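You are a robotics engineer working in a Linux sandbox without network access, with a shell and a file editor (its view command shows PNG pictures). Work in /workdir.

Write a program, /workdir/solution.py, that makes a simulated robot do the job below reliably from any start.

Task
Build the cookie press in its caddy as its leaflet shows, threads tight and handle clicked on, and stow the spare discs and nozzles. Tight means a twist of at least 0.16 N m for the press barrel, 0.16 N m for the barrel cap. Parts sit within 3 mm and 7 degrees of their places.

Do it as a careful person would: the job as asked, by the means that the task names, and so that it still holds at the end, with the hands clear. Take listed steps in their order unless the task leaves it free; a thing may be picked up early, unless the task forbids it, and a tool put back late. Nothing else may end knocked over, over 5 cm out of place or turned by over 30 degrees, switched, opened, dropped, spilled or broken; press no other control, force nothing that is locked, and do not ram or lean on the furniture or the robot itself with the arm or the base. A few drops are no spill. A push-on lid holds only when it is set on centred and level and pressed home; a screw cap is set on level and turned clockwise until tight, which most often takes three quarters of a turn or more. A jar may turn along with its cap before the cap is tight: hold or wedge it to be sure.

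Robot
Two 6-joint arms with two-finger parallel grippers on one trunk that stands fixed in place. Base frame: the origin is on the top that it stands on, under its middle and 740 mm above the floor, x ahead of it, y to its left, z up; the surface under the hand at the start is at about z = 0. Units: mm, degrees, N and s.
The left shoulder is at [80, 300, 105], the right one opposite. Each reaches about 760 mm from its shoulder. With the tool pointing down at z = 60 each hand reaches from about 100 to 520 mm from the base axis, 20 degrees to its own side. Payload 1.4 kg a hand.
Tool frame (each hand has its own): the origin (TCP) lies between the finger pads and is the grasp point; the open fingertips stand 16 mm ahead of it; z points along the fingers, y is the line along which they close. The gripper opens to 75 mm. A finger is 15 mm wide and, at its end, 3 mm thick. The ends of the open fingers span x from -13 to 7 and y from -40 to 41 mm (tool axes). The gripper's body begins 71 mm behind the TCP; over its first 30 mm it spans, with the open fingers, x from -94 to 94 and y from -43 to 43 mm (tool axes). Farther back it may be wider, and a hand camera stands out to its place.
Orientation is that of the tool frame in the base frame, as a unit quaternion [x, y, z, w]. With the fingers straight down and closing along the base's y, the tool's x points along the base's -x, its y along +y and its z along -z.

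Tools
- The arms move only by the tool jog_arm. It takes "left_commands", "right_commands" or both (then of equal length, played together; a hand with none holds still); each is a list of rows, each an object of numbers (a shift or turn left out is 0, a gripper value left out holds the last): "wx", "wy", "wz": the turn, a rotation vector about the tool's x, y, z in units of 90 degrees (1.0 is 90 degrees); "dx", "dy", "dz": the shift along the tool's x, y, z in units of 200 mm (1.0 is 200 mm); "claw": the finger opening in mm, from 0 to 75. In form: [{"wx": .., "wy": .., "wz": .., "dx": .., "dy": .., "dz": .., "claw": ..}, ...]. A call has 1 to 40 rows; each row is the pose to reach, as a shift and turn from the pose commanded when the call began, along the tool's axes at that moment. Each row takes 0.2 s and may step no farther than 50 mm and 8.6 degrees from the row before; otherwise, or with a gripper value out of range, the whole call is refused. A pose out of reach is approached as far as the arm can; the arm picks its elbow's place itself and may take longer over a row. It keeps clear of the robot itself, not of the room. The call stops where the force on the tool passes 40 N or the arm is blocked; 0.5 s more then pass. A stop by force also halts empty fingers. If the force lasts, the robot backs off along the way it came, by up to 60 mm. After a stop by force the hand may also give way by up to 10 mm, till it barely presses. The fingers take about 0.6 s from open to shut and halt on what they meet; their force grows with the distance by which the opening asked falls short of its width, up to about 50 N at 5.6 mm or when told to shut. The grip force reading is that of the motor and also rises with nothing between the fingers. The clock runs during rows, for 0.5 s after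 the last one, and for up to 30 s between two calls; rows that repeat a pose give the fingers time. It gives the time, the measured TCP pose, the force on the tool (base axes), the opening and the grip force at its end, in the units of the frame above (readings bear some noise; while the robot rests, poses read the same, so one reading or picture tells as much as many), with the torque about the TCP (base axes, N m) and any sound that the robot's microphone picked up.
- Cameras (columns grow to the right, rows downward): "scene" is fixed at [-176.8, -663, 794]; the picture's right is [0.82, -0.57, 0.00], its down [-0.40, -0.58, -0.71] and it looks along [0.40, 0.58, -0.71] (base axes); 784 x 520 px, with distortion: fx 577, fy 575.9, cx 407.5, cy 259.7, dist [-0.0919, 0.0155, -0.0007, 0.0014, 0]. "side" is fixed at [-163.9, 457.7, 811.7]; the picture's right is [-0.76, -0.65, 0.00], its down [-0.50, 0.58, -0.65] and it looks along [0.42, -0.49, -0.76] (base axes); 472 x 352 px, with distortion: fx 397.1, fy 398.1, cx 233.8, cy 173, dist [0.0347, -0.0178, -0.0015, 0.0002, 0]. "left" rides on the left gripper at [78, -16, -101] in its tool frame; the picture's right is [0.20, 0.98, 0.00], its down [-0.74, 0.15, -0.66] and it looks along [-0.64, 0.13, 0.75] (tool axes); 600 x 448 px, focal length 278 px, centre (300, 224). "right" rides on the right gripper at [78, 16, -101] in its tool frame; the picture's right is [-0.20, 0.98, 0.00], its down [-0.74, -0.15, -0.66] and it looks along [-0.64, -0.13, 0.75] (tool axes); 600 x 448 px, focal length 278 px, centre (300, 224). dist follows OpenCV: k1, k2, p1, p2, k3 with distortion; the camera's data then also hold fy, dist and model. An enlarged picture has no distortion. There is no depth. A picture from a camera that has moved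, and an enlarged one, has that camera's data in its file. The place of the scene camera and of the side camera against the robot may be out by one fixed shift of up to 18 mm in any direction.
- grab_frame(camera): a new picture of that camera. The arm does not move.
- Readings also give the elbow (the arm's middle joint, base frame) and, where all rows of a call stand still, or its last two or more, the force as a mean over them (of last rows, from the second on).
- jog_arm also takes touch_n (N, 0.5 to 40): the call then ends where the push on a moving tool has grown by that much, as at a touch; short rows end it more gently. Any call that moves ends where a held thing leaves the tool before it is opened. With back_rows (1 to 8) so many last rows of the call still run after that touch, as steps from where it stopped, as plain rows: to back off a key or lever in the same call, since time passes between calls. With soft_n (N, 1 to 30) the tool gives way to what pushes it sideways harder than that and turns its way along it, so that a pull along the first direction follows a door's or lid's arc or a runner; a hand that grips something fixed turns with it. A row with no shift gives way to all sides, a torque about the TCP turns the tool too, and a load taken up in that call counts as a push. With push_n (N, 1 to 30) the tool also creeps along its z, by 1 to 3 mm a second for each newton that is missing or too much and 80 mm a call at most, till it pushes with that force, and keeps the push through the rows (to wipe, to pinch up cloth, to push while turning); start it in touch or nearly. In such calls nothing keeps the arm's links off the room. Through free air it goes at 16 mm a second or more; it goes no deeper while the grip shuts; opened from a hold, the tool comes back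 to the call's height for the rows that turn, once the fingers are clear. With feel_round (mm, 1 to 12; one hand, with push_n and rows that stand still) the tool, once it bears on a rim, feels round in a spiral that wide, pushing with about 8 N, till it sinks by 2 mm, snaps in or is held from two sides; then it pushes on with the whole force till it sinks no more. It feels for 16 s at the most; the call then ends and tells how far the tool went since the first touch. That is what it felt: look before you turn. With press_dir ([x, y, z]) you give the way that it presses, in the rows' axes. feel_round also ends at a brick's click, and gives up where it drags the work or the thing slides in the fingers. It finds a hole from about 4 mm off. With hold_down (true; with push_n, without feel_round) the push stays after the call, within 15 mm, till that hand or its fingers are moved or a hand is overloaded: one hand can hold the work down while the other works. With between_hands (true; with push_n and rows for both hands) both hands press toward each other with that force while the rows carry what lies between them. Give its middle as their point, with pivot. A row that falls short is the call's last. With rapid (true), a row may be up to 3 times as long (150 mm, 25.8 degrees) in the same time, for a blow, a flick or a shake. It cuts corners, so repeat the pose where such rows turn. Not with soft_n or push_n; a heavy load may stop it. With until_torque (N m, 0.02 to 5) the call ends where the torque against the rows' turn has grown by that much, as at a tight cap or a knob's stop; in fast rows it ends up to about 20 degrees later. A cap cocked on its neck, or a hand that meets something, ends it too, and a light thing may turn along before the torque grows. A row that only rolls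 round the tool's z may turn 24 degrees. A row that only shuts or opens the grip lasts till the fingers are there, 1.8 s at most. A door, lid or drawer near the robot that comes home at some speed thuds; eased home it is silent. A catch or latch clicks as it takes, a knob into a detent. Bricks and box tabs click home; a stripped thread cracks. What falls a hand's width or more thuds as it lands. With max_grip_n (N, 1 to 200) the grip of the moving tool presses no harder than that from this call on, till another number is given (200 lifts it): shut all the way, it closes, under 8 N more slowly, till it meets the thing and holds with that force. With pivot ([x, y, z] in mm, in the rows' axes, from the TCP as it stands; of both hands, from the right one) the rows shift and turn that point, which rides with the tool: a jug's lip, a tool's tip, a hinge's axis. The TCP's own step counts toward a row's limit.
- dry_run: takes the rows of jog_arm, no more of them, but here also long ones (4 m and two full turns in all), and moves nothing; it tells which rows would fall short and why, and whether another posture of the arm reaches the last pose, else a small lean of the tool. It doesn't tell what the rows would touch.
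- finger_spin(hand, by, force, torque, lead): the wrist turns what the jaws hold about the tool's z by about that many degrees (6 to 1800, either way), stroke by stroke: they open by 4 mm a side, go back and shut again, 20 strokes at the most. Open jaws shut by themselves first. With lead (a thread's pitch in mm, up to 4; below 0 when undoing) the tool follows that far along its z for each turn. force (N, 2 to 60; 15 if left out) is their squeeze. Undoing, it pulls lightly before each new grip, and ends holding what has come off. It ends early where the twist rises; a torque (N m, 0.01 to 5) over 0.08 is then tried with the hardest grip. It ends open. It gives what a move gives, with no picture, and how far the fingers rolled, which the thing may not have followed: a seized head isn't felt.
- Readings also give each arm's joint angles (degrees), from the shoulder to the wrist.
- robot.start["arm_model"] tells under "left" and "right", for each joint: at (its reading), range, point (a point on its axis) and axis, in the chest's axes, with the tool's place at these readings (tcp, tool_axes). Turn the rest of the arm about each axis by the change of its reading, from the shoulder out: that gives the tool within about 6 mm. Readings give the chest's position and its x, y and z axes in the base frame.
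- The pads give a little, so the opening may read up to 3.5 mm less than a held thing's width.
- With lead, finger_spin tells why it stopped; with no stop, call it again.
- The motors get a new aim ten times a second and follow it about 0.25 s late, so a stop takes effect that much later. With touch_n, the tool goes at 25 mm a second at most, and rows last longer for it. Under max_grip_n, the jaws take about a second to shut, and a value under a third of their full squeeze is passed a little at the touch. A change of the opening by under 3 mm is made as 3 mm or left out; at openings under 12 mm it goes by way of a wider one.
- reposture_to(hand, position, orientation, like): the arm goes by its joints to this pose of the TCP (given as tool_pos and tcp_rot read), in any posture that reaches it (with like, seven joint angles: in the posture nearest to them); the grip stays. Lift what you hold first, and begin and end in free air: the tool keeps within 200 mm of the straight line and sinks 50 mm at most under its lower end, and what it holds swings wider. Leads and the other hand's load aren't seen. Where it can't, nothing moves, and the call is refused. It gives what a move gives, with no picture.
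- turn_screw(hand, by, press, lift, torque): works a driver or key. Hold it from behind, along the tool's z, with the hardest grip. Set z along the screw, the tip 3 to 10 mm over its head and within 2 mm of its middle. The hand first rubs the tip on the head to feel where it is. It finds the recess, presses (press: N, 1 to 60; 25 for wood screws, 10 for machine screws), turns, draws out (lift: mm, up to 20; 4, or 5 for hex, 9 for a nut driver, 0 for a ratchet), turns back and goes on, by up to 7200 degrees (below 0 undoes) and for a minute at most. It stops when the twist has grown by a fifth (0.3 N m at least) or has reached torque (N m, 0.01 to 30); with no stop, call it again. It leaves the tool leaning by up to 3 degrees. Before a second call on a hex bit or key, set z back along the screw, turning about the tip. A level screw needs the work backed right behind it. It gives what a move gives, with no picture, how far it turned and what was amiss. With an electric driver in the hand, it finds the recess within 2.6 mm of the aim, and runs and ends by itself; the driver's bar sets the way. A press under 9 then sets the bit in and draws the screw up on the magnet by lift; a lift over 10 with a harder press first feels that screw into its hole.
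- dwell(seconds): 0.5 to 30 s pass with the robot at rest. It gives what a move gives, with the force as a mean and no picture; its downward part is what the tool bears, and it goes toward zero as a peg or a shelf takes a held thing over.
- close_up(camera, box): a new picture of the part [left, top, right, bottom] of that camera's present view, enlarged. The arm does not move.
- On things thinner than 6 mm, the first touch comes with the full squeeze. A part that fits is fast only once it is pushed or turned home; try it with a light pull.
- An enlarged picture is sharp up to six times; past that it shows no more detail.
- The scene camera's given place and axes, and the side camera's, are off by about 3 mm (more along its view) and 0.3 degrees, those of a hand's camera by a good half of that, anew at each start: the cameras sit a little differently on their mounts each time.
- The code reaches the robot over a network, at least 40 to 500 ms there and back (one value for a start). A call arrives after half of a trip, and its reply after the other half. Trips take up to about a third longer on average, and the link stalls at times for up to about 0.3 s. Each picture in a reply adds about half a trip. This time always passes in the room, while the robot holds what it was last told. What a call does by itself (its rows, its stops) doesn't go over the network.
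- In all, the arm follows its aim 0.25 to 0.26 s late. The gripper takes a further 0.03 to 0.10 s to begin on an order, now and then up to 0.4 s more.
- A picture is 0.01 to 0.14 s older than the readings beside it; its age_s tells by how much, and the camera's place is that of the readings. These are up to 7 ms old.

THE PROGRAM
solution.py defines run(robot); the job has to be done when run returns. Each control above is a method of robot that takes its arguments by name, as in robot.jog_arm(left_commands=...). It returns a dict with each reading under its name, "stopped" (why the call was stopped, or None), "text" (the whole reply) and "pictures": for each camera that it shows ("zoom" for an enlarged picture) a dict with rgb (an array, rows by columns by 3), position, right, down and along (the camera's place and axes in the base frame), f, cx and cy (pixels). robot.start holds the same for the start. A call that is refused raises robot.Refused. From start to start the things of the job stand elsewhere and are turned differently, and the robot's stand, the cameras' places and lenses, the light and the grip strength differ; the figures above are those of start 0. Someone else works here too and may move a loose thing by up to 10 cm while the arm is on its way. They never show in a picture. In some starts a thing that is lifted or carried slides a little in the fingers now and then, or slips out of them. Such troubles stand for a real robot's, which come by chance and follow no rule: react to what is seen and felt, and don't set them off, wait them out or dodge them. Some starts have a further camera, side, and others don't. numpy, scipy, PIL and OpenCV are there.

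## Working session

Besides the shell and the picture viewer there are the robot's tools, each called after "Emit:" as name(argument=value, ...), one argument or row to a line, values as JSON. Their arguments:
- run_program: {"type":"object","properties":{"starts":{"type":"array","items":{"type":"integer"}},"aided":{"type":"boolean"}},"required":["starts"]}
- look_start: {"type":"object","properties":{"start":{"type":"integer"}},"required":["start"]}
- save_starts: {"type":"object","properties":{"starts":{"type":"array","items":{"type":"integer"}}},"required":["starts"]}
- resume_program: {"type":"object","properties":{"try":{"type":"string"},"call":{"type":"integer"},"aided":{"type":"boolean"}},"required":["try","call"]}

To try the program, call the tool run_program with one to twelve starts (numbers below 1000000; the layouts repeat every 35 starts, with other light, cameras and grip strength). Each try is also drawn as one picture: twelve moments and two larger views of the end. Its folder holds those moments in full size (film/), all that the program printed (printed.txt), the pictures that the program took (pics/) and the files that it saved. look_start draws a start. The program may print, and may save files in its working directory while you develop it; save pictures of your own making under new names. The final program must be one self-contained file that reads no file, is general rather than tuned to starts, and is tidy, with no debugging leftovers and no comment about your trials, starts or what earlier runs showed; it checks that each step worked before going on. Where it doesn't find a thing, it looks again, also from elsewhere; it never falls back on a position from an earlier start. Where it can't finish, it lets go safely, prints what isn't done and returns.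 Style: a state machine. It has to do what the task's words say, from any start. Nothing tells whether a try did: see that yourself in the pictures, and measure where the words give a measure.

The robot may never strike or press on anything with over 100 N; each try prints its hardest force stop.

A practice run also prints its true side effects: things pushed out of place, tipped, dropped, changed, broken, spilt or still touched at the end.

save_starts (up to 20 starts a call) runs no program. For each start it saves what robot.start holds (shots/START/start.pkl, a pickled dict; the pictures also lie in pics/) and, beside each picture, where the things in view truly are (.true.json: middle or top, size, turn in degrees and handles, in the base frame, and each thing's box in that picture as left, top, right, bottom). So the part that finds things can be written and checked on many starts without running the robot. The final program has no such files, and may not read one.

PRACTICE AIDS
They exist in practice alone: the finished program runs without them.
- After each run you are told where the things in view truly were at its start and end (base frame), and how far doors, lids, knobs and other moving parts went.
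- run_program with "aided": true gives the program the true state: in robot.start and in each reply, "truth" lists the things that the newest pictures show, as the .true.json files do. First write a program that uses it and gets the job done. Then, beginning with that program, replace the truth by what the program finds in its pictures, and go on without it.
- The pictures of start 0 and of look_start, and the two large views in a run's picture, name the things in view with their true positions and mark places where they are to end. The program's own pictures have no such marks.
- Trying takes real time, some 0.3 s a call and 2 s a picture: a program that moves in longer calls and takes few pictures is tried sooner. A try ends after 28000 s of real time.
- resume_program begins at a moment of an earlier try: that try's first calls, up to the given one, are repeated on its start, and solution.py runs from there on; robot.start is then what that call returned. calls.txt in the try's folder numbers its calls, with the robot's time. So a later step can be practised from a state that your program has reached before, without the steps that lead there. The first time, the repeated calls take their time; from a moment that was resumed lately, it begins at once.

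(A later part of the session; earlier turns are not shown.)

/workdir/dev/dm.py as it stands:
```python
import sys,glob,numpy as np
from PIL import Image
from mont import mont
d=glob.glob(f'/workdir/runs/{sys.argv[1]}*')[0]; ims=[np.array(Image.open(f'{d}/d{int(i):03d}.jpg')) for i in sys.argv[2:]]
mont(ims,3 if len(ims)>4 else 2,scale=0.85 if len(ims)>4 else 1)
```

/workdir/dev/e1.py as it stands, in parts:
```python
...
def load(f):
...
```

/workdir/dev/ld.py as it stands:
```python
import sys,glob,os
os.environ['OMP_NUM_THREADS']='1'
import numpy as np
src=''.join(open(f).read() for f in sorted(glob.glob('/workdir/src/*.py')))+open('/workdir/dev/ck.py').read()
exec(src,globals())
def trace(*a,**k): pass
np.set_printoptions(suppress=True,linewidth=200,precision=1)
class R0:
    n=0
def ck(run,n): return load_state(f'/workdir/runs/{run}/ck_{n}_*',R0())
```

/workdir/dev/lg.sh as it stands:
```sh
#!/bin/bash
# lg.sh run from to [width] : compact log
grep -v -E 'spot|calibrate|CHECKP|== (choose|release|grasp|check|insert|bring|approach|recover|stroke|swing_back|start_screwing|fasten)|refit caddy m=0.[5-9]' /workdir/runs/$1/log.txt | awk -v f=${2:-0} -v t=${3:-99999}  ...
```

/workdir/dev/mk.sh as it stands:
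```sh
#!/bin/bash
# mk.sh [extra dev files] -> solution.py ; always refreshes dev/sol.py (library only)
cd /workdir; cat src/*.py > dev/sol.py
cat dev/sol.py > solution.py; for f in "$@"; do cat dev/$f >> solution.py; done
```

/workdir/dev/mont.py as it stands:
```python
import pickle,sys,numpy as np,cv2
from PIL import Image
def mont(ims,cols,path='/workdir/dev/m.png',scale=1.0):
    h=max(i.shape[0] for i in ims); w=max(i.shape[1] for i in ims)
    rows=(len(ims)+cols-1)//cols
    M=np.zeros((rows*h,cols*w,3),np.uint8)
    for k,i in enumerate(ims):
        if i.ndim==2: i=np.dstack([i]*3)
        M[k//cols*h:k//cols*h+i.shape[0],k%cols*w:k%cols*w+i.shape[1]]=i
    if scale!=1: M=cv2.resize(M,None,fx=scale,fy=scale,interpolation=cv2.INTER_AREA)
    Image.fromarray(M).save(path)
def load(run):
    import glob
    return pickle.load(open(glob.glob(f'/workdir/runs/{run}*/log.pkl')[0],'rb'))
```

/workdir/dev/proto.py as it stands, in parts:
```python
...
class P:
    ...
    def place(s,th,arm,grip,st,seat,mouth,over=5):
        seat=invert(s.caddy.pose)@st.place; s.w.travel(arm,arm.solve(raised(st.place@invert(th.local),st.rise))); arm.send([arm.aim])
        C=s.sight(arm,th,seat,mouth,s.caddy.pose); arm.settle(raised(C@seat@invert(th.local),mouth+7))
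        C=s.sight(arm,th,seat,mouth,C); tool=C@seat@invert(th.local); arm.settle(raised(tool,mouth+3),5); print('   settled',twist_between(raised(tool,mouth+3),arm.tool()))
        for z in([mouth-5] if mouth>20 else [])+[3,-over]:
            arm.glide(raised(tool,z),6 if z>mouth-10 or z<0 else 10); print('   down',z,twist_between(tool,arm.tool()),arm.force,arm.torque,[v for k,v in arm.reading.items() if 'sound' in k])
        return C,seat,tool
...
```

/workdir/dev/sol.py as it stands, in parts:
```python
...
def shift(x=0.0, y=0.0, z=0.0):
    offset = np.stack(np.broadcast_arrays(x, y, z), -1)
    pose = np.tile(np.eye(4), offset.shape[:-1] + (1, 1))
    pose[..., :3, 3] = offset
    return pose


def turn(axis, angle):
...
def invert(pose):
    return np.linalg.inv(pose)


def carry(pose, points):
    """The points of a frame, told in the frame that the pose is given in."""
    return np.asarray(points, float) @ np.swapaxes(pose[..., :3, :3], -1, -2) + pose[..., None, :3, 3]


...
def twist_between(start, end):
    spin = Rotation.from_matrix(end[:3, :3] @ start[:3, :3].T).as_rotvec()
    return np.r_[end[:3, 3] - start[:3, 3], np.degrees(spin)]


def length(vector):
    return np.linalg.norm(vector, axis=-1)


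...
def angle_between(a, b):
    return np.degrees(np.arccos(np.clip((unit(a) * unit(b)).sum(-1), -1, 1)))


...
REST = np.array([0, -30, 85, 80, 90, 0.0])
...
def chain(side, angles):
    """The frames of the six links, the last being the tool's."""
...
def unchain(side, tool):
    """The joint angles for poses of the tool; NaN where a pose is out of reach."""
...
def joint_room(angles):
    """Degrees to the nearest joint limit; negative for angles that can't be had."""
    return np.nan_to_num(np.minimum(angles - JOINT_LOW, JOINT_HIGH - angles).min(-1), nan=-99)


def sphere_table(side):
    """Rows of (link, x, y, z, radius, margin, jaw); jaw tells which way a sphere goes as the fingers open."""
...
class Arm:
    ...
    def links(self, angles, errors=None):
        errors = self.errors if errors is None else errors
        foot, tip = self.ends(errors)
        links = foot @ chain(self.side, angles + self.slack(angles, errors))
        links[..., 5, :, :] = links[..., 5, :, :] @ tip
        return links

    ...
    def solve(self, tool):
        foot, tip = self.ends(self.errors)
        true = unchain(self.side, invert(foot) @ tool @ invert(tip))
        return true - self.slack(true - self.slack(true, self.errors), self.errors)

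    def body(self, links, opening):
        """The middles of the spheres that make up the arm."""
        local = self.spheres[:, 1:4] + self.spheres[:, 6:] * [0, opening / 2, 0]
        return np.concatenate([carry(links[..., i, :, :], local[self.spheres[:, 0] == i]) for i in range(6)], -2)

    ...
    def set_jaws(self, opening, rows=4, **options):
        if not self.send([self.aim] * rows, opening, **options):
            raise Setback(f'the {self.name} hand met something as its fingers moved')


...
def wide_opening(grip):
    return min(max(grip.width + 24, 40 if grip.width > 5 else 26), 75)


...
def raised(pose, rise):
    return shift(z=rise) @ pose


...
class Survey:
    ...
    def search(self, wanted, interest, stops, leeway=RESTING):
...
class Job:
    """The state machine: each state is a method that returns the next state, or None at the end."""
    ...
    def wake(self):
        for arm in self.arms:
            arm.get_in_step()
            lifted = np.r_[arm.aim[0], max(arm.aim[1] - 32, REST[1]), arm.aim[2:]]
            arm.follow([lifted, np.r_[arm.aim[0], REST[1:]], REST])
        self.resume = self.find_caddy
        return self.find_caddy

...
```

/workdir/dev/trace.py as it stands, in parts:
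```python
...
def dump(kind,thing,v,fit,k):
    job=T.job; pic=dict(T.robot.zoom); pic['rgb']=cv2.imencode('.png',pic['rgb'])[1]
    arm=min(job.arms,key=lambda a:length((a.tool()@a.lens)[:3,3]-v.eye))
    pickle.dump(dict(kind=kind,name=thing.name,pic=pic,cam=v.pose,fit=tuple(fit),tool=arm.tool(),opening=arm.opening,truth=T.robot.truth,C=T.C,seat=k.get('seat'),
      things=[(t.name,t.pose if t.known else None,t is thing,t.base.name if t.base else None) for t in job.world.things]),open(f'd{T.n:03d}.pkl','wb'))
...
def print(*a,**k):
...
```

```bash
cd /workdir; sed -n 250,262p runs/029_start7/calls.txt | cut -c1-400; ls runs/029_start7 | grep -v '^d[0-9]' | head -40; cat dev/selfc.py; cat runs/027_start1/printed.txt | tail -30 | cut -c1-220
```

```text
250 466.5 s jog_arm
251 468.1 s jog_arm
252 468.3 s close_up
253 475.7 s jog_arm
254 475.9 s close_up
255 477.0 s jog_arm
256 477.9 s reposture_to
257 479.7 s jog_arm
258 483.4 s jog_arm
259 483.5 s close_up
260 484.6 s jog_arm
261 485.5 s reposture_to
262 487.0 s jog_arm
calls.txt
ck_122_choose_blue.pkl
ck_141_choose_blue.pkl
ck_169_choose_yellow.pkl
ck_194_choose_purple.pkl
ck_220_choose_nozzle.pkl
ck_252_choose_nozzle.pkl
ck_257_choose_nozzle.pkl
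ck_262_choose_nozzle.pkl
ck_269_choose_nozzle.pkl
ck_28_take_stock_green.pkl
ck_294_choose_nozzle.pkl
ck_301_choose_nozzle.pkl
ck_304_choose_nozzle.pkl
ck_317_choose_nozzle.pkl
ck_322_choose_nozzle.pkl
ck_327_choose_nozzle.pkl
ck_332_choose_nozzle.pkl
ck_337_choose_nozzle.pkl
ck_342_choose_nozzle.pkl
ck_347_choose_nozzle.pkl
ck_352_choose_nozzle.pkl
ck_357_choose_nozzle.pkl
ck_363_choose_nozzle.pkl
ck_368_choose_nozzle.pkl
ck_395_choose_ring.pkl
ck_421_choose_red.pkl
ck_438_choose_red.pkl
ck_70_choose_green.pkl
ck_96_choose_green.pkl
film
film.png
log.txt
pics
printed.txt
solution.py

import pickle
def trace(*a,**k): pass
def run(robot):
    job=Job(robot); out=[]; rng=np.random.default_rng(1)
    job.wake()
    for arm in job.arms:
        arm.errors[:]=0
        for opening in (75,12):
            arm.set_jaws(opening)
            A=rng.uniform([-20,-80,95,20,35,-115],[20,5,175,87,145,115],(40000,6))
            links=arm.links(A); S=arm.body(links,opening); T_=arm.spheres; hand=T_[:,0]>=4; trunk=T_[:,0]<=1
            own=np.concatenate([(length(s[:,hand,None]-s[:,None,trunk])-T_[hand,4,None]-T_[trunk,4]).min((1,2)) for s in np.array_split(S,80)])
            ok=(own>-25)&(own<45)&(links[:,5,2,3]>20)&(links[:,5,2,2]<-0.3)
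            for q,o in list(zip(A[ok],own[ok]))[:(170 if arm.side<0 else 50)]:
                step=invert(chain(arm.side,arm.aim)[5])@chain(arm.side,q)[5]
                row=dict(zip(('dx','dy','dz','wx','wy','wz'),(twist_between(np.eye(4),step)/np.repeat([200,90],3)).tolist()))
                r=robot.dry_run(**{arm.name+'_commands':[row]})
                out.append((arm.side,opening,q,o,r['text']))
    pickle.dump(out,open('self.pkl','wb')); print(out[0][-1]); print(out[1][-1])
left hand would fall short: row 1 (row 1: the arm would meet the robot's body; short by 17.0 mm and 7.0 degrees; no clear posture reaches the last pose from here; it does with the tool turned by [-3.0, 15.0, 2.0] degrees
left hand would fall short: row 1 (row 1: joint 4 at its end (1 is at the shoulder); short by 233.0 mm and 101.0 degrees; no clear posture reaches the last pose from here; it does with the tool turned by [-5.0, 23.0, -19
```

```bash
cd /workdir/dev; cat > s1.py <<'E'
from ld import *
import re
for run,ns in (('029_start7',(257,262,269,322,327,332,337,342,347,352,357,363,368)),('029_start0',(299,))):
  for n in ns:
    try: job=ck(run,n)
    except Exception as e: print(n,e); continue
    arm=job.arm; q=arm.troubles[-1]
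    p=job.plan; hover=arm.solve(raised(p.source.place@p.grip.pose,p.source.rise*np.array([1,0.8,0.3,0])))
    T_=arm.spheres; hand=T_[:,0]>=4; trunk=T_[:,0]<=1
    out=[]
    for a in hover:
        s=arm.body(chain(arm.side,a),wide_opening(p.grip))
        d=length(s[hand,None]-s[None,trunk])-T_[hand,4,None]-T_[trunk,4]
        i,j=np.unravel_index(d.argmin(),d.shape); out.append((round(d.min()),tuple(T_[hand][i,:5].round().astype(int).tolist()),tuple(T_[trunk][j,[0,3]].astype(int).tolist())))
    print(n,q,round(p.source.rise),chain(arm.side,q)[5,:3,3],out[0],[o[0] for o in out[1:]])
E
OMP_NUM_THREADS=1 python s1.py; cat > s2.py <<'E'
from ld import *
out=pickle.load(open('/workdir/runs/027_start1/self.pkl','rb'))
import collections
rows=[]
for side,op,q,o,t in out:
    k='body' if "robot's body" in t else 'ok' if 'short' not in t else 'other'
    rows.append((o,k,side,op,q,t))
print(collections.Counter(r[1] for r in rows))
for r in sorted(rows,key=lambda r:-r[0]):
    if r[1]=='body' and r[0]>3: print(round(r[0]),r[2],r[3],r[4],chain(r[2],r[4])[5,:3,3],r[5][60:110])
print(collections.Counter(r[5][:80] for r in rows if r[1]=='other').most_common(5))
print([r[5] for r in rows if r[1]=='ok'][:2])
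E
OMP_NUM_THREADS=1 python s2.py
```

```text
257 [110.1 -27.8 136.8  72.5  88.7  33. ] 52 [ -2.2 211.   76.8] (15, (5, -1, 8, -34, 8), (0, 0)) [13, 13, 15]
262 [ 93.8 -17.7 135.5  76.6  79.7  35.1] 52 [ -0.6 212.2  78.6] (12, (5, -1, 8, -34, 8), (0, 0)) [11, 12, 14]
269 [162.3  -7.1 135.9  77.  106.5 -31.3] 52 [  1.4 208.7  72.4] (13, (5, -1, -8, -34, 8), (0, 0)) [12, 15, 19]
322 [-74.2 -25.1 135.7  72.1  90.9  32.3] 52 [109.9 400.1  75.5] (23, (5, -1, 8, -34, 8), (0, 0)) [22, 21, 17]
327 [-80.  -28.  137.2  73.7  90.9  56.4] 52 [112.8 402.8  74.9] (13, (5, -4, 11, -48, 11), (0, 0)) [11, 8, 11]
332 [-99.  -23.6 138.8  75.5  78.2  57.5] 52 [114.5 405.4  76.1] (14, (5, -4, 11, -48, 11), (0, 0)) [11, 8, 11]
337 [-85.6   4.9 124.5  81.1  79.3  19.8] 52 [114.3 411.4  77.8] (35, (5, 6, 2, 14, 2), (0, 0)) [39, 43, 44]
342 [-80.9  -9.3 129.8  76.2  84.   25.5] 52 [113.4 405.7  77.1] (33, (5, 4, 3, -10, 3), (0, 0)) [35, 39, 33]
347 [-73.9 -23.5 135.   70.4  90.4  33.3] 52 [115.4 408.5  74.1] (24, (5, -1, 8, -34, 8), (0, 0)) [23, 22, 19]
352 [-79.8 -28.1 137.4  73.7  90.5  56.6] 52 [114.2 402.1  74.7] (12, (5, -4, 11, -48, 11), (0, 0)) [10, 8, 10]
357 [-99.3 -23.7 138.7  75.5  77.7  57. ] 52 [115.1 406.2  77.2] (14, (5, -4, 11, -48, 11), (0, 0)) [11, 8, 11]
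363 [-99.4  -2.8 131.4  79.7  72.9  34.6] 52 [115.8 407.7  81.2] (28, (5, -1, 8, -34, 8), (0, 0)) [28, 30, 33]
368 [-81.2  -9.6 129.9  76.1  83.8  25.6] 52 [113.8 405.8  77.2] (33, (5, 4, 3, -10, 3), (0, 0)) [35, 39, 33]
299 [  1.6 -33.9 142.8  67.1  90.5 -46.7] 52 [171.8 330.4  60.2] (13, (5, -4, -11, -48, 11), (0, 0)) [10, 9, 10]
Counter({'ok': 269, 'body': 107, 'other': 64})
15 -1 75 [-10.  -55.4 165.   31.9 141.   37.1] [ 188.  -436.8   51.3] t the robot's body; short by 118.0 mm and 27.0 deg
9 -1 75 [ 13.3 -53.9 169.9  21.6 140.   34.8] [ 242.6 -370.9   34.9] t the robot's body; short by 97.0 mm and 15.0 degr
7 -1 75 [ 18.4 -30.6 159.4  50.6 120.9 -43.9] [ 175.3 -379.1   24.2] t the robot's body; short by 51.0 mm and 13.0 degr
4 1 75 [ -8.  -40.2 145.2  65.8  58.3  21.9] [167.8 213.1  90.4]  the robot's body; short by 5.0 mm and 1.0 degrees
3 -1 12 [ 15.5 -48.2 165.4  20.3 139.8 -29.3] [ 243.8 -395.1   75.2] t the robot's body; short by 52.0 mm and 11.0 degr
[('right hand would fall short: row 1 (row 1: joint 4 at its end (1 is at the shoul', 49), ('left hand would fall short: row 1 (row 1: joint 4 at its end (1 is at the should', 13), ("left hand would fall short: row 1 (row 1: the arm can't take that pose from this", 2)]
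['every row is in reach', 'every row is in reach']
```

```bash
cd /workdir; ls runs/029_start7/film | head -30; ls shots/7/pics 2>/dev/null; dev/lg.sh 029_start7 266 325 150
```

```text
00_0s.png
01_38s.png
02_91s.png
03_119s.png
04_159s.png
05_201s.png
06_284s.png
07_352s.png
08_436s.png
09_544s.png
10_754s.png
11_859s.png
000_left.json
000_left.png
000_left.true.json
000_right.json
000_right.png
000_right.true.json
000_scene.json
000_scene.png
000_scene.true.json
000_side.json
000_side.png
000_side.true.json
267 !! the left arm was stopped
267 !! short: row 1 (row 1: the arm would meet the robot's body; short by 10.0 mm and 0.0 degrees)
269 plan nozzle left lean -15 final 53 from [-8 203.8 0 ]
271 [79] approach nozzle m=0.75 moved [1.4 0.4 0.7] err [1.7 0.1 0.7] tilt 0 incaddy [-125 337.6 20 ]
278 grasp 20.7 [1 -0.1 -0.7 0.2 0.1 0.3]
282 [81] in hand nozzle m=0.79 moved [0.2 1.1 0.5 0 0.1 0 ] err [-0.3 0.7 1.7] tilt 0 incaddy [114.2 27 85 ]
288 down 4.0 [-0.4 -2.2 11.8 0.1 -0.1 0 ] [1.5 1.7 5.1] 
289 down stirred [-0.4 -0.5 -0.2 0.3 -0.2 0 ] [-0.7 1 -0.2] 
290 down -5.0 [-0.4 -0.5 -0.5 0.1 -0.4 -0.1] [1.1 0.6 3.7] 
294 [84] check nozzle m=0.78 off [-0.1 -0.2 -0.8 -0.4 -0.3 0 ] err [0.2 1.2 -0.8] tilt 0 incaddy [113 23.1 34 ]
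301 !! there is no way to take the nozzle part to its place
301 plan nozzle left lean -30 final 55 from [138.4 361.9 0 ]
303 [85] approach nozzle m=0.18 moved [14 14.8 0 ] err [40 -32.2 0 ] tilt 0 incaddy [81.6 456.1 20 ]
303 !! the nozzle part is not where it was
304 == seek nozzle
317 plan nozzle left lean 0 final 29 from [110.7 410 0 ]
319 [89] approach nozzle m=0.76 moved [2.9 1.5 0.9] err [1.2 2.6 0.9] tilt 0 incaddy [81.6 456.1 20 ]
320 !! the left arm was stopped
320 !! short: row 1 (row 1: the arm would meet the robot's body; short by 10.0 mm and 0.0 degrees)
322 plan nozzle left lean 0 final 34 from [113.6 411.5 0 ]
324 [90] approach nozzle m=0.67 moved [0.7 0.3 0.3] err [1.8 2.9 0.3] tilt 0 incaddy [81.6 456.1 20 ]
325 !! the left arm was stopped
325 !! short: row 1 (row 1: the arm would meet the robot's body; short by 10.0 mm and 1.0 degrees)
```

View /workdir/runs/029_start7/film/10_754s.png

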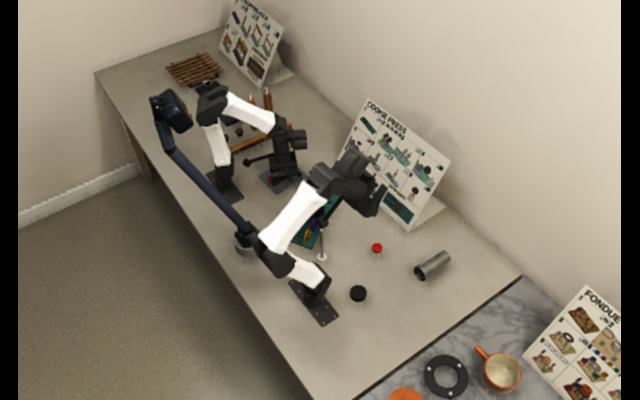

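```bash
cd /workdir/dev; python dm.py 029_start7 76 85 89 90
```

```text
(no output)
```

View /workdir/dev/m.png

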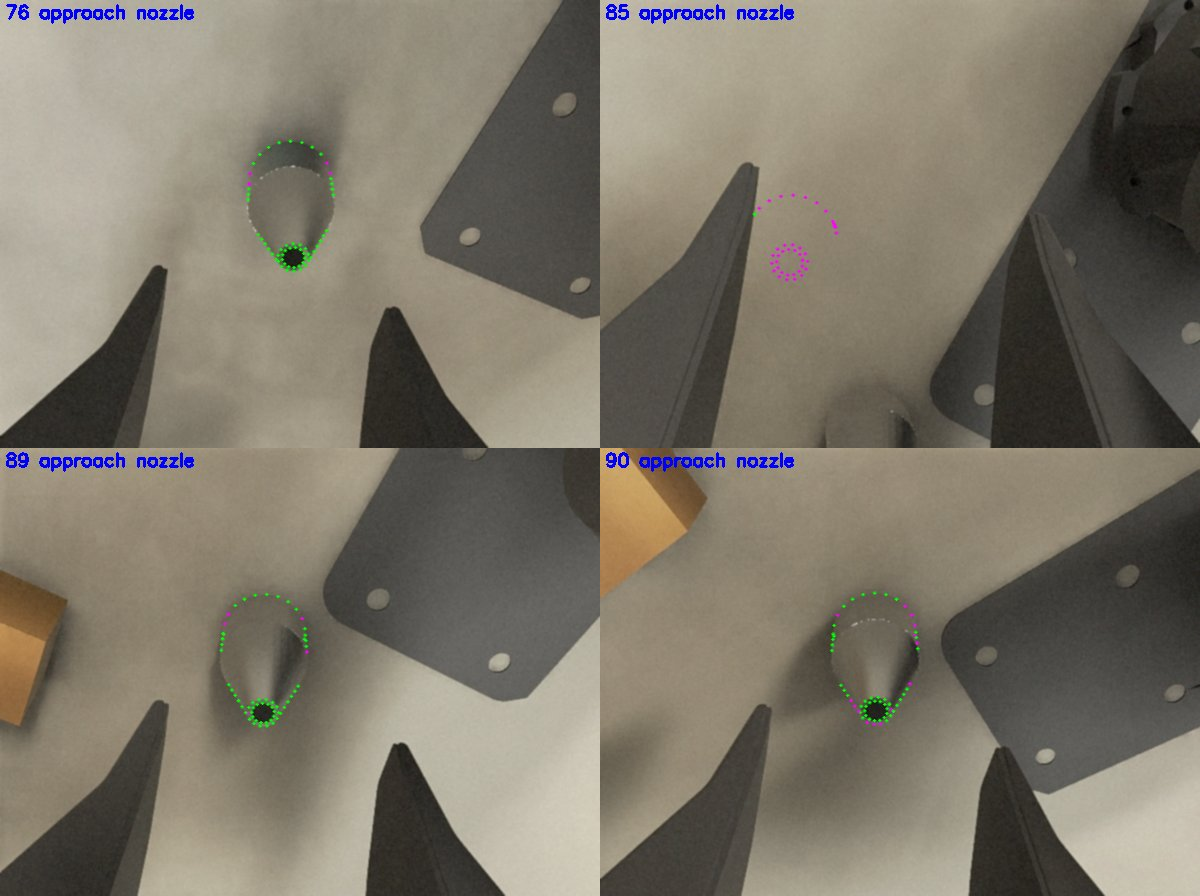

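```bash
cd /workdir/dev; cat > selfc.py <<'E'

import pickle
def trace(*a,**k): pass
def run(robot):
    job=Job(robot); out=[]; rng=np.random.default_rng(1)
    job.wake()
    for arm in job.arms:
        arm.errors[:]=0
        for opening in (22,46,75):
            arm.set_jaws(opening); n=0
            while n<(230 if arm.side>0 else 60):
                r,a=rng.uniform(60,190),rng.uniform(-170,170)
                x,y=60+r*np.cos(np.radians(a)),arm.side*300+r*np.sin(np.radians(a))
                if rng.random()<0.12: x,y=rng.uniform(-60,130),arm.side*rng.uniform(40,160)
                tool=shift(x,y,0)@turn(Z,rng.uniform(0,360))@turn(X,rng.uniform(0,1)**2*55)@turn(Z,rng.uniform(0,360))@turn(Y,180)
                path=unchain(arm.side,raised(tool,np.arange(140,0,-5.0)))
                good=joint_room(path)>1
                if not good[:20].all() or np.ptp(path[:20],axis=0).max()>70: continue
                path=path[:np.argmin(np.r_[good,False])]
                s=arm.body(chain(arm.side,path[0]),opening); T_=arm.spheres; hand=T_[:,0]>=4; trunk=T_[:,0]<=1
                if (length(s[hand,None]-s[None,trunk])-T_[hand,4,None]-T_[trunk,4]).min()<0: continue
                mid=np.r_[path[0,0],REST[1:]]
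                full=np.vstack([np.linspace(arm.aim,mid,5)[1:],np.linspace(mid,path[0],8)[1:],path[1:]])
                steps=invert(chain(arm.side,arm.aim)[5])@chain(arm.side,full)[:,5]
                rows=[dict(zip(('dx','dy','dz','wx','wy','wz'),(twist_between(np.eye(4),st)/np.repeat([200,90],3)).tolist())) for st in steps]
                try: r=robot.dry_run(**{arm.name+'_commands':rows})
                except robot.Refused as e: print(e); continue
                out.append((arm.side,opening,full,r['text'])); n+=1
    pickle.dump(out,open('self.pkl','wb'))
    for o in out[:6]: print(o[-1][:300])
E
./mk.sh selfc.py
```

```text
(no output)
```

Emit:
run_program(
  starts=[7],
  aided=true,
)

```text
start 7: the program ran to its end; ended at 160 s after 880 calls; force stops 0; side effects: none; picture: runs/030_start7/film.png
truly, at the start (base frame, mm): cookie press caddy middle [267.0, -21.0, 14.0], turned 31.0 degrees; six-sided foot ring middle [293.0, -375.0, 14.0], turned -75.0 degrees; red pattern disc middle [223.0, 208.0, 18.0], turned -86.0 degrees; green pattern disc middle [320.0, 184.0, 26.0], turned -86.0 degrees; blue pattern disc middle [270.0, 240.0, 26.0], turned -86.0 degrees; yellow pattern disc middle [275.0, 181.0, 26.0], turned -86.0 degrees; purple pattern disc middle [315.0, 244.0, 26.0], turned -86.0 degrees; plunger middle [173.0, -188.0, 80.0], turned 54.0 degrees; icing nozzle middle [-14.0, 204.0, 20.0], turned 95.0 degrees; icing nozzle middle [412.0, 315.0, 20.0], turned 102.0 degrees; icing nozzle middle [392.0, 193.0, 20.0], turned -92.0 degrees; press barrel middle [447.0, -436.0, 25.0], turned 2.0 degrees; barrel cap middle [187.0, -371.0, 9.0], turned -25.0 degrees; plunger handle middle [343.0, -272.0, 14.0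], turned 71.0 degrees; disc drainer middle [268.0, 212.0, 10.0], turned -86.0 degrees; drilled rail middle [300.0, 440.0, 12.0], turned 0.0 degrees
truly, at the end (base frame, mm): cookie press caddy middle [267.0, -21.0, 14.0], turned 31.0 degrees; six-sided foot ring middle [293.0, -375.0, 14.0], turned -75.0 degrees; red pattern disc middle [223.0, 208.0, 18.0], turned -86.0 degrees; green pattern disc middle [320.0, 184.0, 26.0], turned -86.0 degrees; blue pattern disc middle [270.0, 240.0, 26.0], turned -86.0 degrees; yellow pattern disc middle [275.0, 181.0, 26.0], turned -86.0 degrees; purple pattern disc middle [315.0, 244.0, 26.0], turned -86.0 degrees; plunger middle [173.0, -188.0, 80.0], turned 54.0 degrees; icing nozzle middle [-14.0, 204.0, 20.0], turned 95.0 degrees; icing nozzle middle [412.0, 315.0, 20.0], turned 102.0 degrees; icing nozzle middle [392.0, 193.0, 20.0], turned -92.0 degrees; press barrel middle [447.0, -436.0, 25.0], turned 2.0 degrees; barrel cap middle [187.0, -371.0, 9.0], turned -25.0 degrees; plunger handle middle [343.0, -272.0, 14.0], turned 71.0 degrees; disc drainer middle [268.0, 212.0, 10.0], turned -86.0 degrees; square post middle [320.0, 520.0, 93.0], turned -90.0 degrees
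every row is in reach
left hand would fall short: row 37, 38 (row 37: the arm would meet the robot's body; short by 8.0 mm and 0.0 degrees; no clear posture reaches the last pose from here; it does with the tool turned by [6.0, -13.0, -4.0] degrees about the base axes)
left hand would fall short: row 10 (row 10: joint 4 at its end (1 is at the shoulder); short by 20.0 mm and 281.0 degrees; another posture of the arm reaches the last pose)
every row is in reach
left hand would fall short: row 37, 38 (row 37: the arm would meet the robot's body; short by 7.0 mm and 0.0 degrees; no clear posture reaches the last pose from here; it does with the tool turned by [15.0, 0.0, -3.0] degrees about the base axes)
left hand would fall short: row 32, 33, 34, 35, 36, 37, 38 (row 32: the arm would meet the robot's body; short by 6.0 mm and 0.0 degrees; no clear posture reaches the last pose from here; it does with the tool turned by [-25.0, 14.0, 7.0] degrees about the base axes)
```

```bash
cd /workdir/dev; cat > s3.py <<'E'
from ld import *
import re,collections
out=pickle.load(open('/workdir/runs/030_start7/self.pkl','rb'))
S=[]; c=collections.Counter()
for side,op,full,t in out:
    if 'every row' in t: S.append((side,op,full[10:],None)); c['ok']+=1; continue
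    m=re.search(r'\(row (\d+): ([^;]*); short by ([\d.]+) mm',t); r=int(m.group(1))
    if r<=11: c['early '+m.group(2)[:20]]+=1; continue
    c[m.group(2)[:20]]+=1
    if 'body' in m.group(2): S.append((side,op,full[10:],(r-11,float(m.group(3)))))
print(c)
pickle.dump(S,open('self2.pkl','wb'))
for side,op,path,hit in S[:400]:
    if hit:
        k,sh=hit; tool=chain(side,path[k])[5]; tool[2,3]+=sh
        sp=sphere_table(side); links=chain(side,unchain(side,tool))
        local = sp[:, 1:4] + sp[:, 6:] * [0, op / 2, 0]
        s=np.concatenate([carry(links[i], local[sp[:, 0] == i]) for i in range(6)])
        hand=sp[:,0]>=4; trunk=sp[:,0]<=1
        own=(length(s[hand,None]-s[None,trunk])-sp[hand,4,None]-sp[trunk,4]).min()
        tips=carry(tool,[[0,op/2,16],[0,-op/2,16]])-[60,300*side,0]
        print(side,op,round(own),sh,tips[0].round(),tips[1].round(),tool[:3,0].round(1),round(angle_between(tool[:3,2],np.array([0,0,-1]))))
E
OMP_NUM_THREADS=1 python s3.py | head -90
```

```text
Counter({'the arm would meet t': 371, 'ok': 351, 'early the arm would meet t': 61, 'early joint 4 at its end (': 57, 'early joint 1 at its end (': 23, 'early joint 1, 4 at its en': 7})
1 22 40 8.0 [-121.  116.    6.] [-116.  137.    3.] [ 0.8 -0.3 -0.5] 32
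1 22 12 7.0 [ -85. -120.   -2.] [-100. -134.    7.] [-0.7  0.7 -0.1] 24
1 22 143 6.0 [ -25. -222.   26.] [ -36. -241.   25.] [-0.8  0.5  0.2] 14
1 22 -3 4.0 [ 112. -111.   12.] [  98. -127.   15.] [-0.7  0.7  0. ] 8
1 22 27 5.0 [ -66. -134.   17.] [ -79. -148.   28.] [-0.5  0.7  0.4] 40
1 22 -8 8.0 [136. 105.  37.] [139.  84.  39.] [-0.9 -0.1 -0.3] 20
1 22 -9 6.0 [-16.  93. 100.] [  6.  88. 101.] [-0.2 -1.  -0.2] 15
1 22 2 3.0 [  46. -138.   41.] [  24. -140.   43.] [-0.1  1.   0. ] 6
1 22 -11 6.0 [-125. -127.    8.] [-139. -137.   21.] [-0.7  0.6 -0.3] 44
1 22 -4 8.0 [77. 72. 93.] [87. 52. 91.] [-0.9 -0.5  0. ] 6
1 22 -1 4.0 [ -42. -132.   36.] [ -50. -111.   34.] [ 0.9  0.3 -0.4] 26
1 22 -1 6.0 [ -12. -164.    0.] [ -29. -151.   -0.] [ 0.6  0.8 -0. ] 0
1 22 -8 6.0 [108. 113. 100.] [ 91. 107.  87.] [-0.5  0.8  0.3] 38
1 22 44 4.0 [  63. -164.  113.] [  48. -149.  106.] [0.6 0.7 0.3] 27
1 22 -4 8.0 [-74.  62. 102.] [-56.  75. 102.] [ 0.6 -0.8 -0. ] 0
1 22 -2 6.0 [-137.   90.   15.] [-117.  100.   15.] [ 0.4 -0.9 -0. ] 2
1 22 -7 8.0 [ 47. 120. 108.] [ 69. 116. 113.] [-0.  -0.8 -0.6] 41
1 22 -12 8.0 [ 69. -97.   7.] [  54. -113.    7.] [-0.7  0.7  0. ] 3
1 22 -3 9.0 [-151.  128.   24.] [-131.  136.   24.] [ 0.4 -0.9 -0.3] 20
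1 22 -1 5.0 [  59. -151.   44.] [  38. -158.   44.] [-0.3  0.9 -0.1] 7
1 22 12 5.0 [ 157. -114.   24.] [ 155. -134.   34.] [-0.8 -0.2 -0.6] 46
1 22 -6 7.0 [-36. 122.  92.] [-14. 119.  90.] [-0.2 -1.  -0.2] 13
1 22 26 5.0 [  8. 133.  59.] [ 11. 112.  59.] [-1.  -0.1  0. ] 1
1 22 64 8.0 [  11. -225.   82.] [ -10. -218.   82.] [ 0.3  1.  -0. ] 2
1 22 -1 6.0 [ 71. 132.  73.] [ 83. 115.  68.] [-0.8 -0.6 -0. ] 15
1 22 -2 4.0 [-94. -80.  80.] [-111.  -83.   93.] [-0.2  1.  -0.1] 39
1 22 -11 3.0 [ -17. -153.   37.] [ -39. -153.   37.] [ 0.   1.  -0.2] 11
1 22 -7 5.0 [87. -2. 54.] [ 91. -24.  54.] [-1.  -0.2 -0.1] 3
1 22 -3 3.0 [ -55. -189.   15.] [ -75. -181.   20.] [ 0.3  0.9 -0.3] 20
1 22 -6 7.0 [-50. 106.  71.] [-28. 104.  71.] [-0.1 -1.   0. ] 1
1 22 0 8.0 [-110.   83.   57.] [-91.  93.  57.] [ 0.5 -0.9  0. ] 1
1 22 -7 5.0 [-90. -29. 114.] [-99.  -9. 117.] [ 0.8  0.4 -0.4] 26
1 22 -3 3.0 [ 16. 116. 101.] [27. 99. 95.] [-0.8 -0.6  0.1] 19
1 22 -4 3.0 [ 8. 96. 60.] [ 28. 105.  65.] [ 0.4 -0.9  0.1] 15
1 22 -4 3.0 [-68.  99.  88.] [-46. 101.  87.] [ 0.1 -1.  -0.2] 10
1 22 48 5.0 [ -78. -270.   94.] [ -93. -257.   85.] [ 0.7  0.4 -0.6] 49
1 22 16 5.0 [  0. -95.  59.] [ -17. -108.   59.] [-0.6  0.8  0. ] 0
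1 22 3 4.0 [ -14. -141.   43.] [ -32. -128.   43.] [0.6 0.8 0. ] 3
1 22 29 9.0 [-10. 145.   1.] [ -7. 167.   5.] [ 1.  -0.1 -0.1] 10
1 22 -5 4.0 [ -53. -124.   53.] [ -52. -103.   45.] [ 1.  -0.1 -0.1] 20
1 22 -2 6.0 [117.  -3. 112.] [121. -23. 121.] [-1.  -0.3 -0.2] 26
1 22 -8 4.0 [-56. 121.  14.] [-36. 131.  12.] [ 0.5 -0.9  0. ] 6
1 22 4 6.0 [106. -31. 100.] [112. -51. 107.] [-0.7 -0.4 -0.5] 39
1 22 35 8.0 [ -40. -154.   -0.] [ -44. -174.    7.] [-0.9  0.3  0.2] 24
1 22 36 6.0 [  79. -159.   -1.] [  66. -176.   -4.] [-0.6  0.6 -0.5] 34
1 22 -5 7.0 [  6. 131.  68.] [ 24. 119.  64.] [-0.5 -0.8  0.1] 12
1 22 4 6.0 [ 85. -44.  78.] [ 93. -64.  83.] [-0.9 -0.4 -0.2] 16
1 22 -1 8.0 [123.  85.  75.] [125.  63.  70.] [-1.  -0.1 -0.1] 14
1 22 -11 6.0 [  -9. -129.   14.] [ -30. -133.   16.] [-0.2  1.   0. ] 5
1 22 -2 7.0 [-111.  -62.   99.] [-118.  -81.  107.] [-0.8  0.4  0.3] 28
1 22 5 8.0 [-17. 158.  63.] [  3. 149.  61.] [-0.4 -0.9 -0.1] 9
1 22 -1 7.0 [  92. -139.   26.] [  72. -149.   26.] [-0.4  0.9 -0.1] 4
1 22 -8 7.0 [-76. -82.  52.] [-95. -70.  51.] [ 0.6  0.8 -0.2] 12
1 22 7 6.0 [184.  23.  12.] [170.   8.   4.] [-0.6  0.7 -0.4] 34
1 22 -2 4.0 [ -22. -108.   65.] [ -43. -102.   61.] [ 0.3  1.  -0. ] 9
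1 22 -2 7.0 [  77. -148.   11.] [  55. -147.   11.] [ 0.  1. -0.] 2
1 22 -5 3.0 [141. -23.  67.] [123. -14.  59.] [ 0.5  0.9 -0.1] 21
1 22 -2 4.0 [   9. -154.   30.] [  -8. -141.   32.] [ 0.4  0.7 -0.6] 38
1 22 23 7.0 [-11. 144.  21.] [-10. 122.  21.] [-1.  -0.1  0. ] 2
1 22 3 5.0 [-124.  -72.   44.] [-133.  -52.   44.] [0.9 0.4 0. ] 3
1 22 -4 9.0 [-77.  53. 103.] [-64.  70. 103.] [ 0.8 -0.6 -0.1] 8
1 22 -9 5.0 [ 107. -124.  107.] [  94. -140.  100.] [-0.5  0.6 -0.6] 44
1 22 -3 5.0 [ -36. -125.   74.] [ -55. -114.   74.] [ 0.5  0.8 -0.1] 4
1 22 -4 5.0 [-35. 102.  69.] [-14. 108.  69.] [ 0.3 -1.  -0. ] 2
1 22 1 7.0 [ 63. 129.  61.] [ 76. 112.  61.] [-0.8 -0.6 -0.1] 4
1 22 26 7.0 [ -44. -114.    6.] [ -59. -129.    6.] [-0.7  0.7  0. ] 0
1 22 6 6.0 [115. -67.  41.] [ 94. -71.  39.] [-0.2  1.   0. ] 6
1 22 3 5.0 [143. -60.  24.] [132. -79.  24.] [-0.9  0.5  0. ] 3
1 22 -2 6.0 [-121.  156.  129.] [-128.  137.  121.] [-0.8  0.   0.6] 45
1 22 4 5.0 [ -28. -105.   65.] [-34. -84.  63.] [ 1.   0.3 -0.1] 6
1 22 -7 6.0 [ 93. -60.  85.] [ 76. -75.  85.] [-0.7  0.7  0. ] 2
1 22 -2 4.0 [150.  47. 115.] [140.  34. 101.] [-0.6  0.8 -0.3] 46
1 22 -6 5.0 [127.  34.  47.] [141.  50.  52.] [ 0.8 -0.7  0. ] 12
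1 22 3 8.0 [ 33. -94.  93.] [ 13. -84.  93.] [ 0.4  0.8 -0.3] 18
1 22 130 7.0 [ -75. -188.  102.] [ -84. -209.  100.] [-0.9  0.4 -0.1] 6
1 22 -8 4.0 [ 105. -106.  104.] [ 126. -105.  110.] [-0.1 -0.8  0.6] 40
1 22 -6 5.0 [  77. -100.  105.] [  57. -100.   96.] [-0.1  1.   0.1] 26
1 22 -5 6.0 [ 113. -134.   10.] [  92. -140.   11.] [-0.3  1.  -0.1] 8
1 22 -2 4.0 [  7. 124.  83.] [ 29. 125.  85.] [ 0.1 -1.  -0.3] 16
1 22 -2 3.0 [173.  73. 100.] [156.  86.  99.] [0.5 0.7 0.5] 32
1 22 23 8.0 [   4. -157.   78.] [ -15. -146.   76.] [0.5 0.9 0.1] 8
1 22 22 6.0 [-25. 100.  59.] [-18. 121.  61.] [ 0.9 -0.3  0.1] 6
1 22 -11 8.0 [-49. 116.   8.] [-32. 129.   7.] [ 0.6 -0.8 -0.1] 5
1 22 1 6.0 [ -47. -168.   35.] [ -61. -153.   27.] [0.7 0.7 0.1] 21
1 22 1 3.0 [-122.  -86.   24.] [-131.  -67.   31.] [0.9 0.4 0. ] 18
1 22 1 4.0 [153. -48.  33.] [136. -62.  33.] [-0.6  0.8 -0.1] 4
1 22 1 6.0 [ -20. -132.   17.] [ -41. -137.   15.] [-0.2  0.9 -0.3] 18
1 22 6 6.0 [  30. -127.   68.] [   9. -122.   74.] [ 0.2  1.  -0.2] 20
1 22 -6 4.0 [ -32. -105.   83.] [-52. -95.  83.] [ 0.4  0.9 -0. ] 0
```

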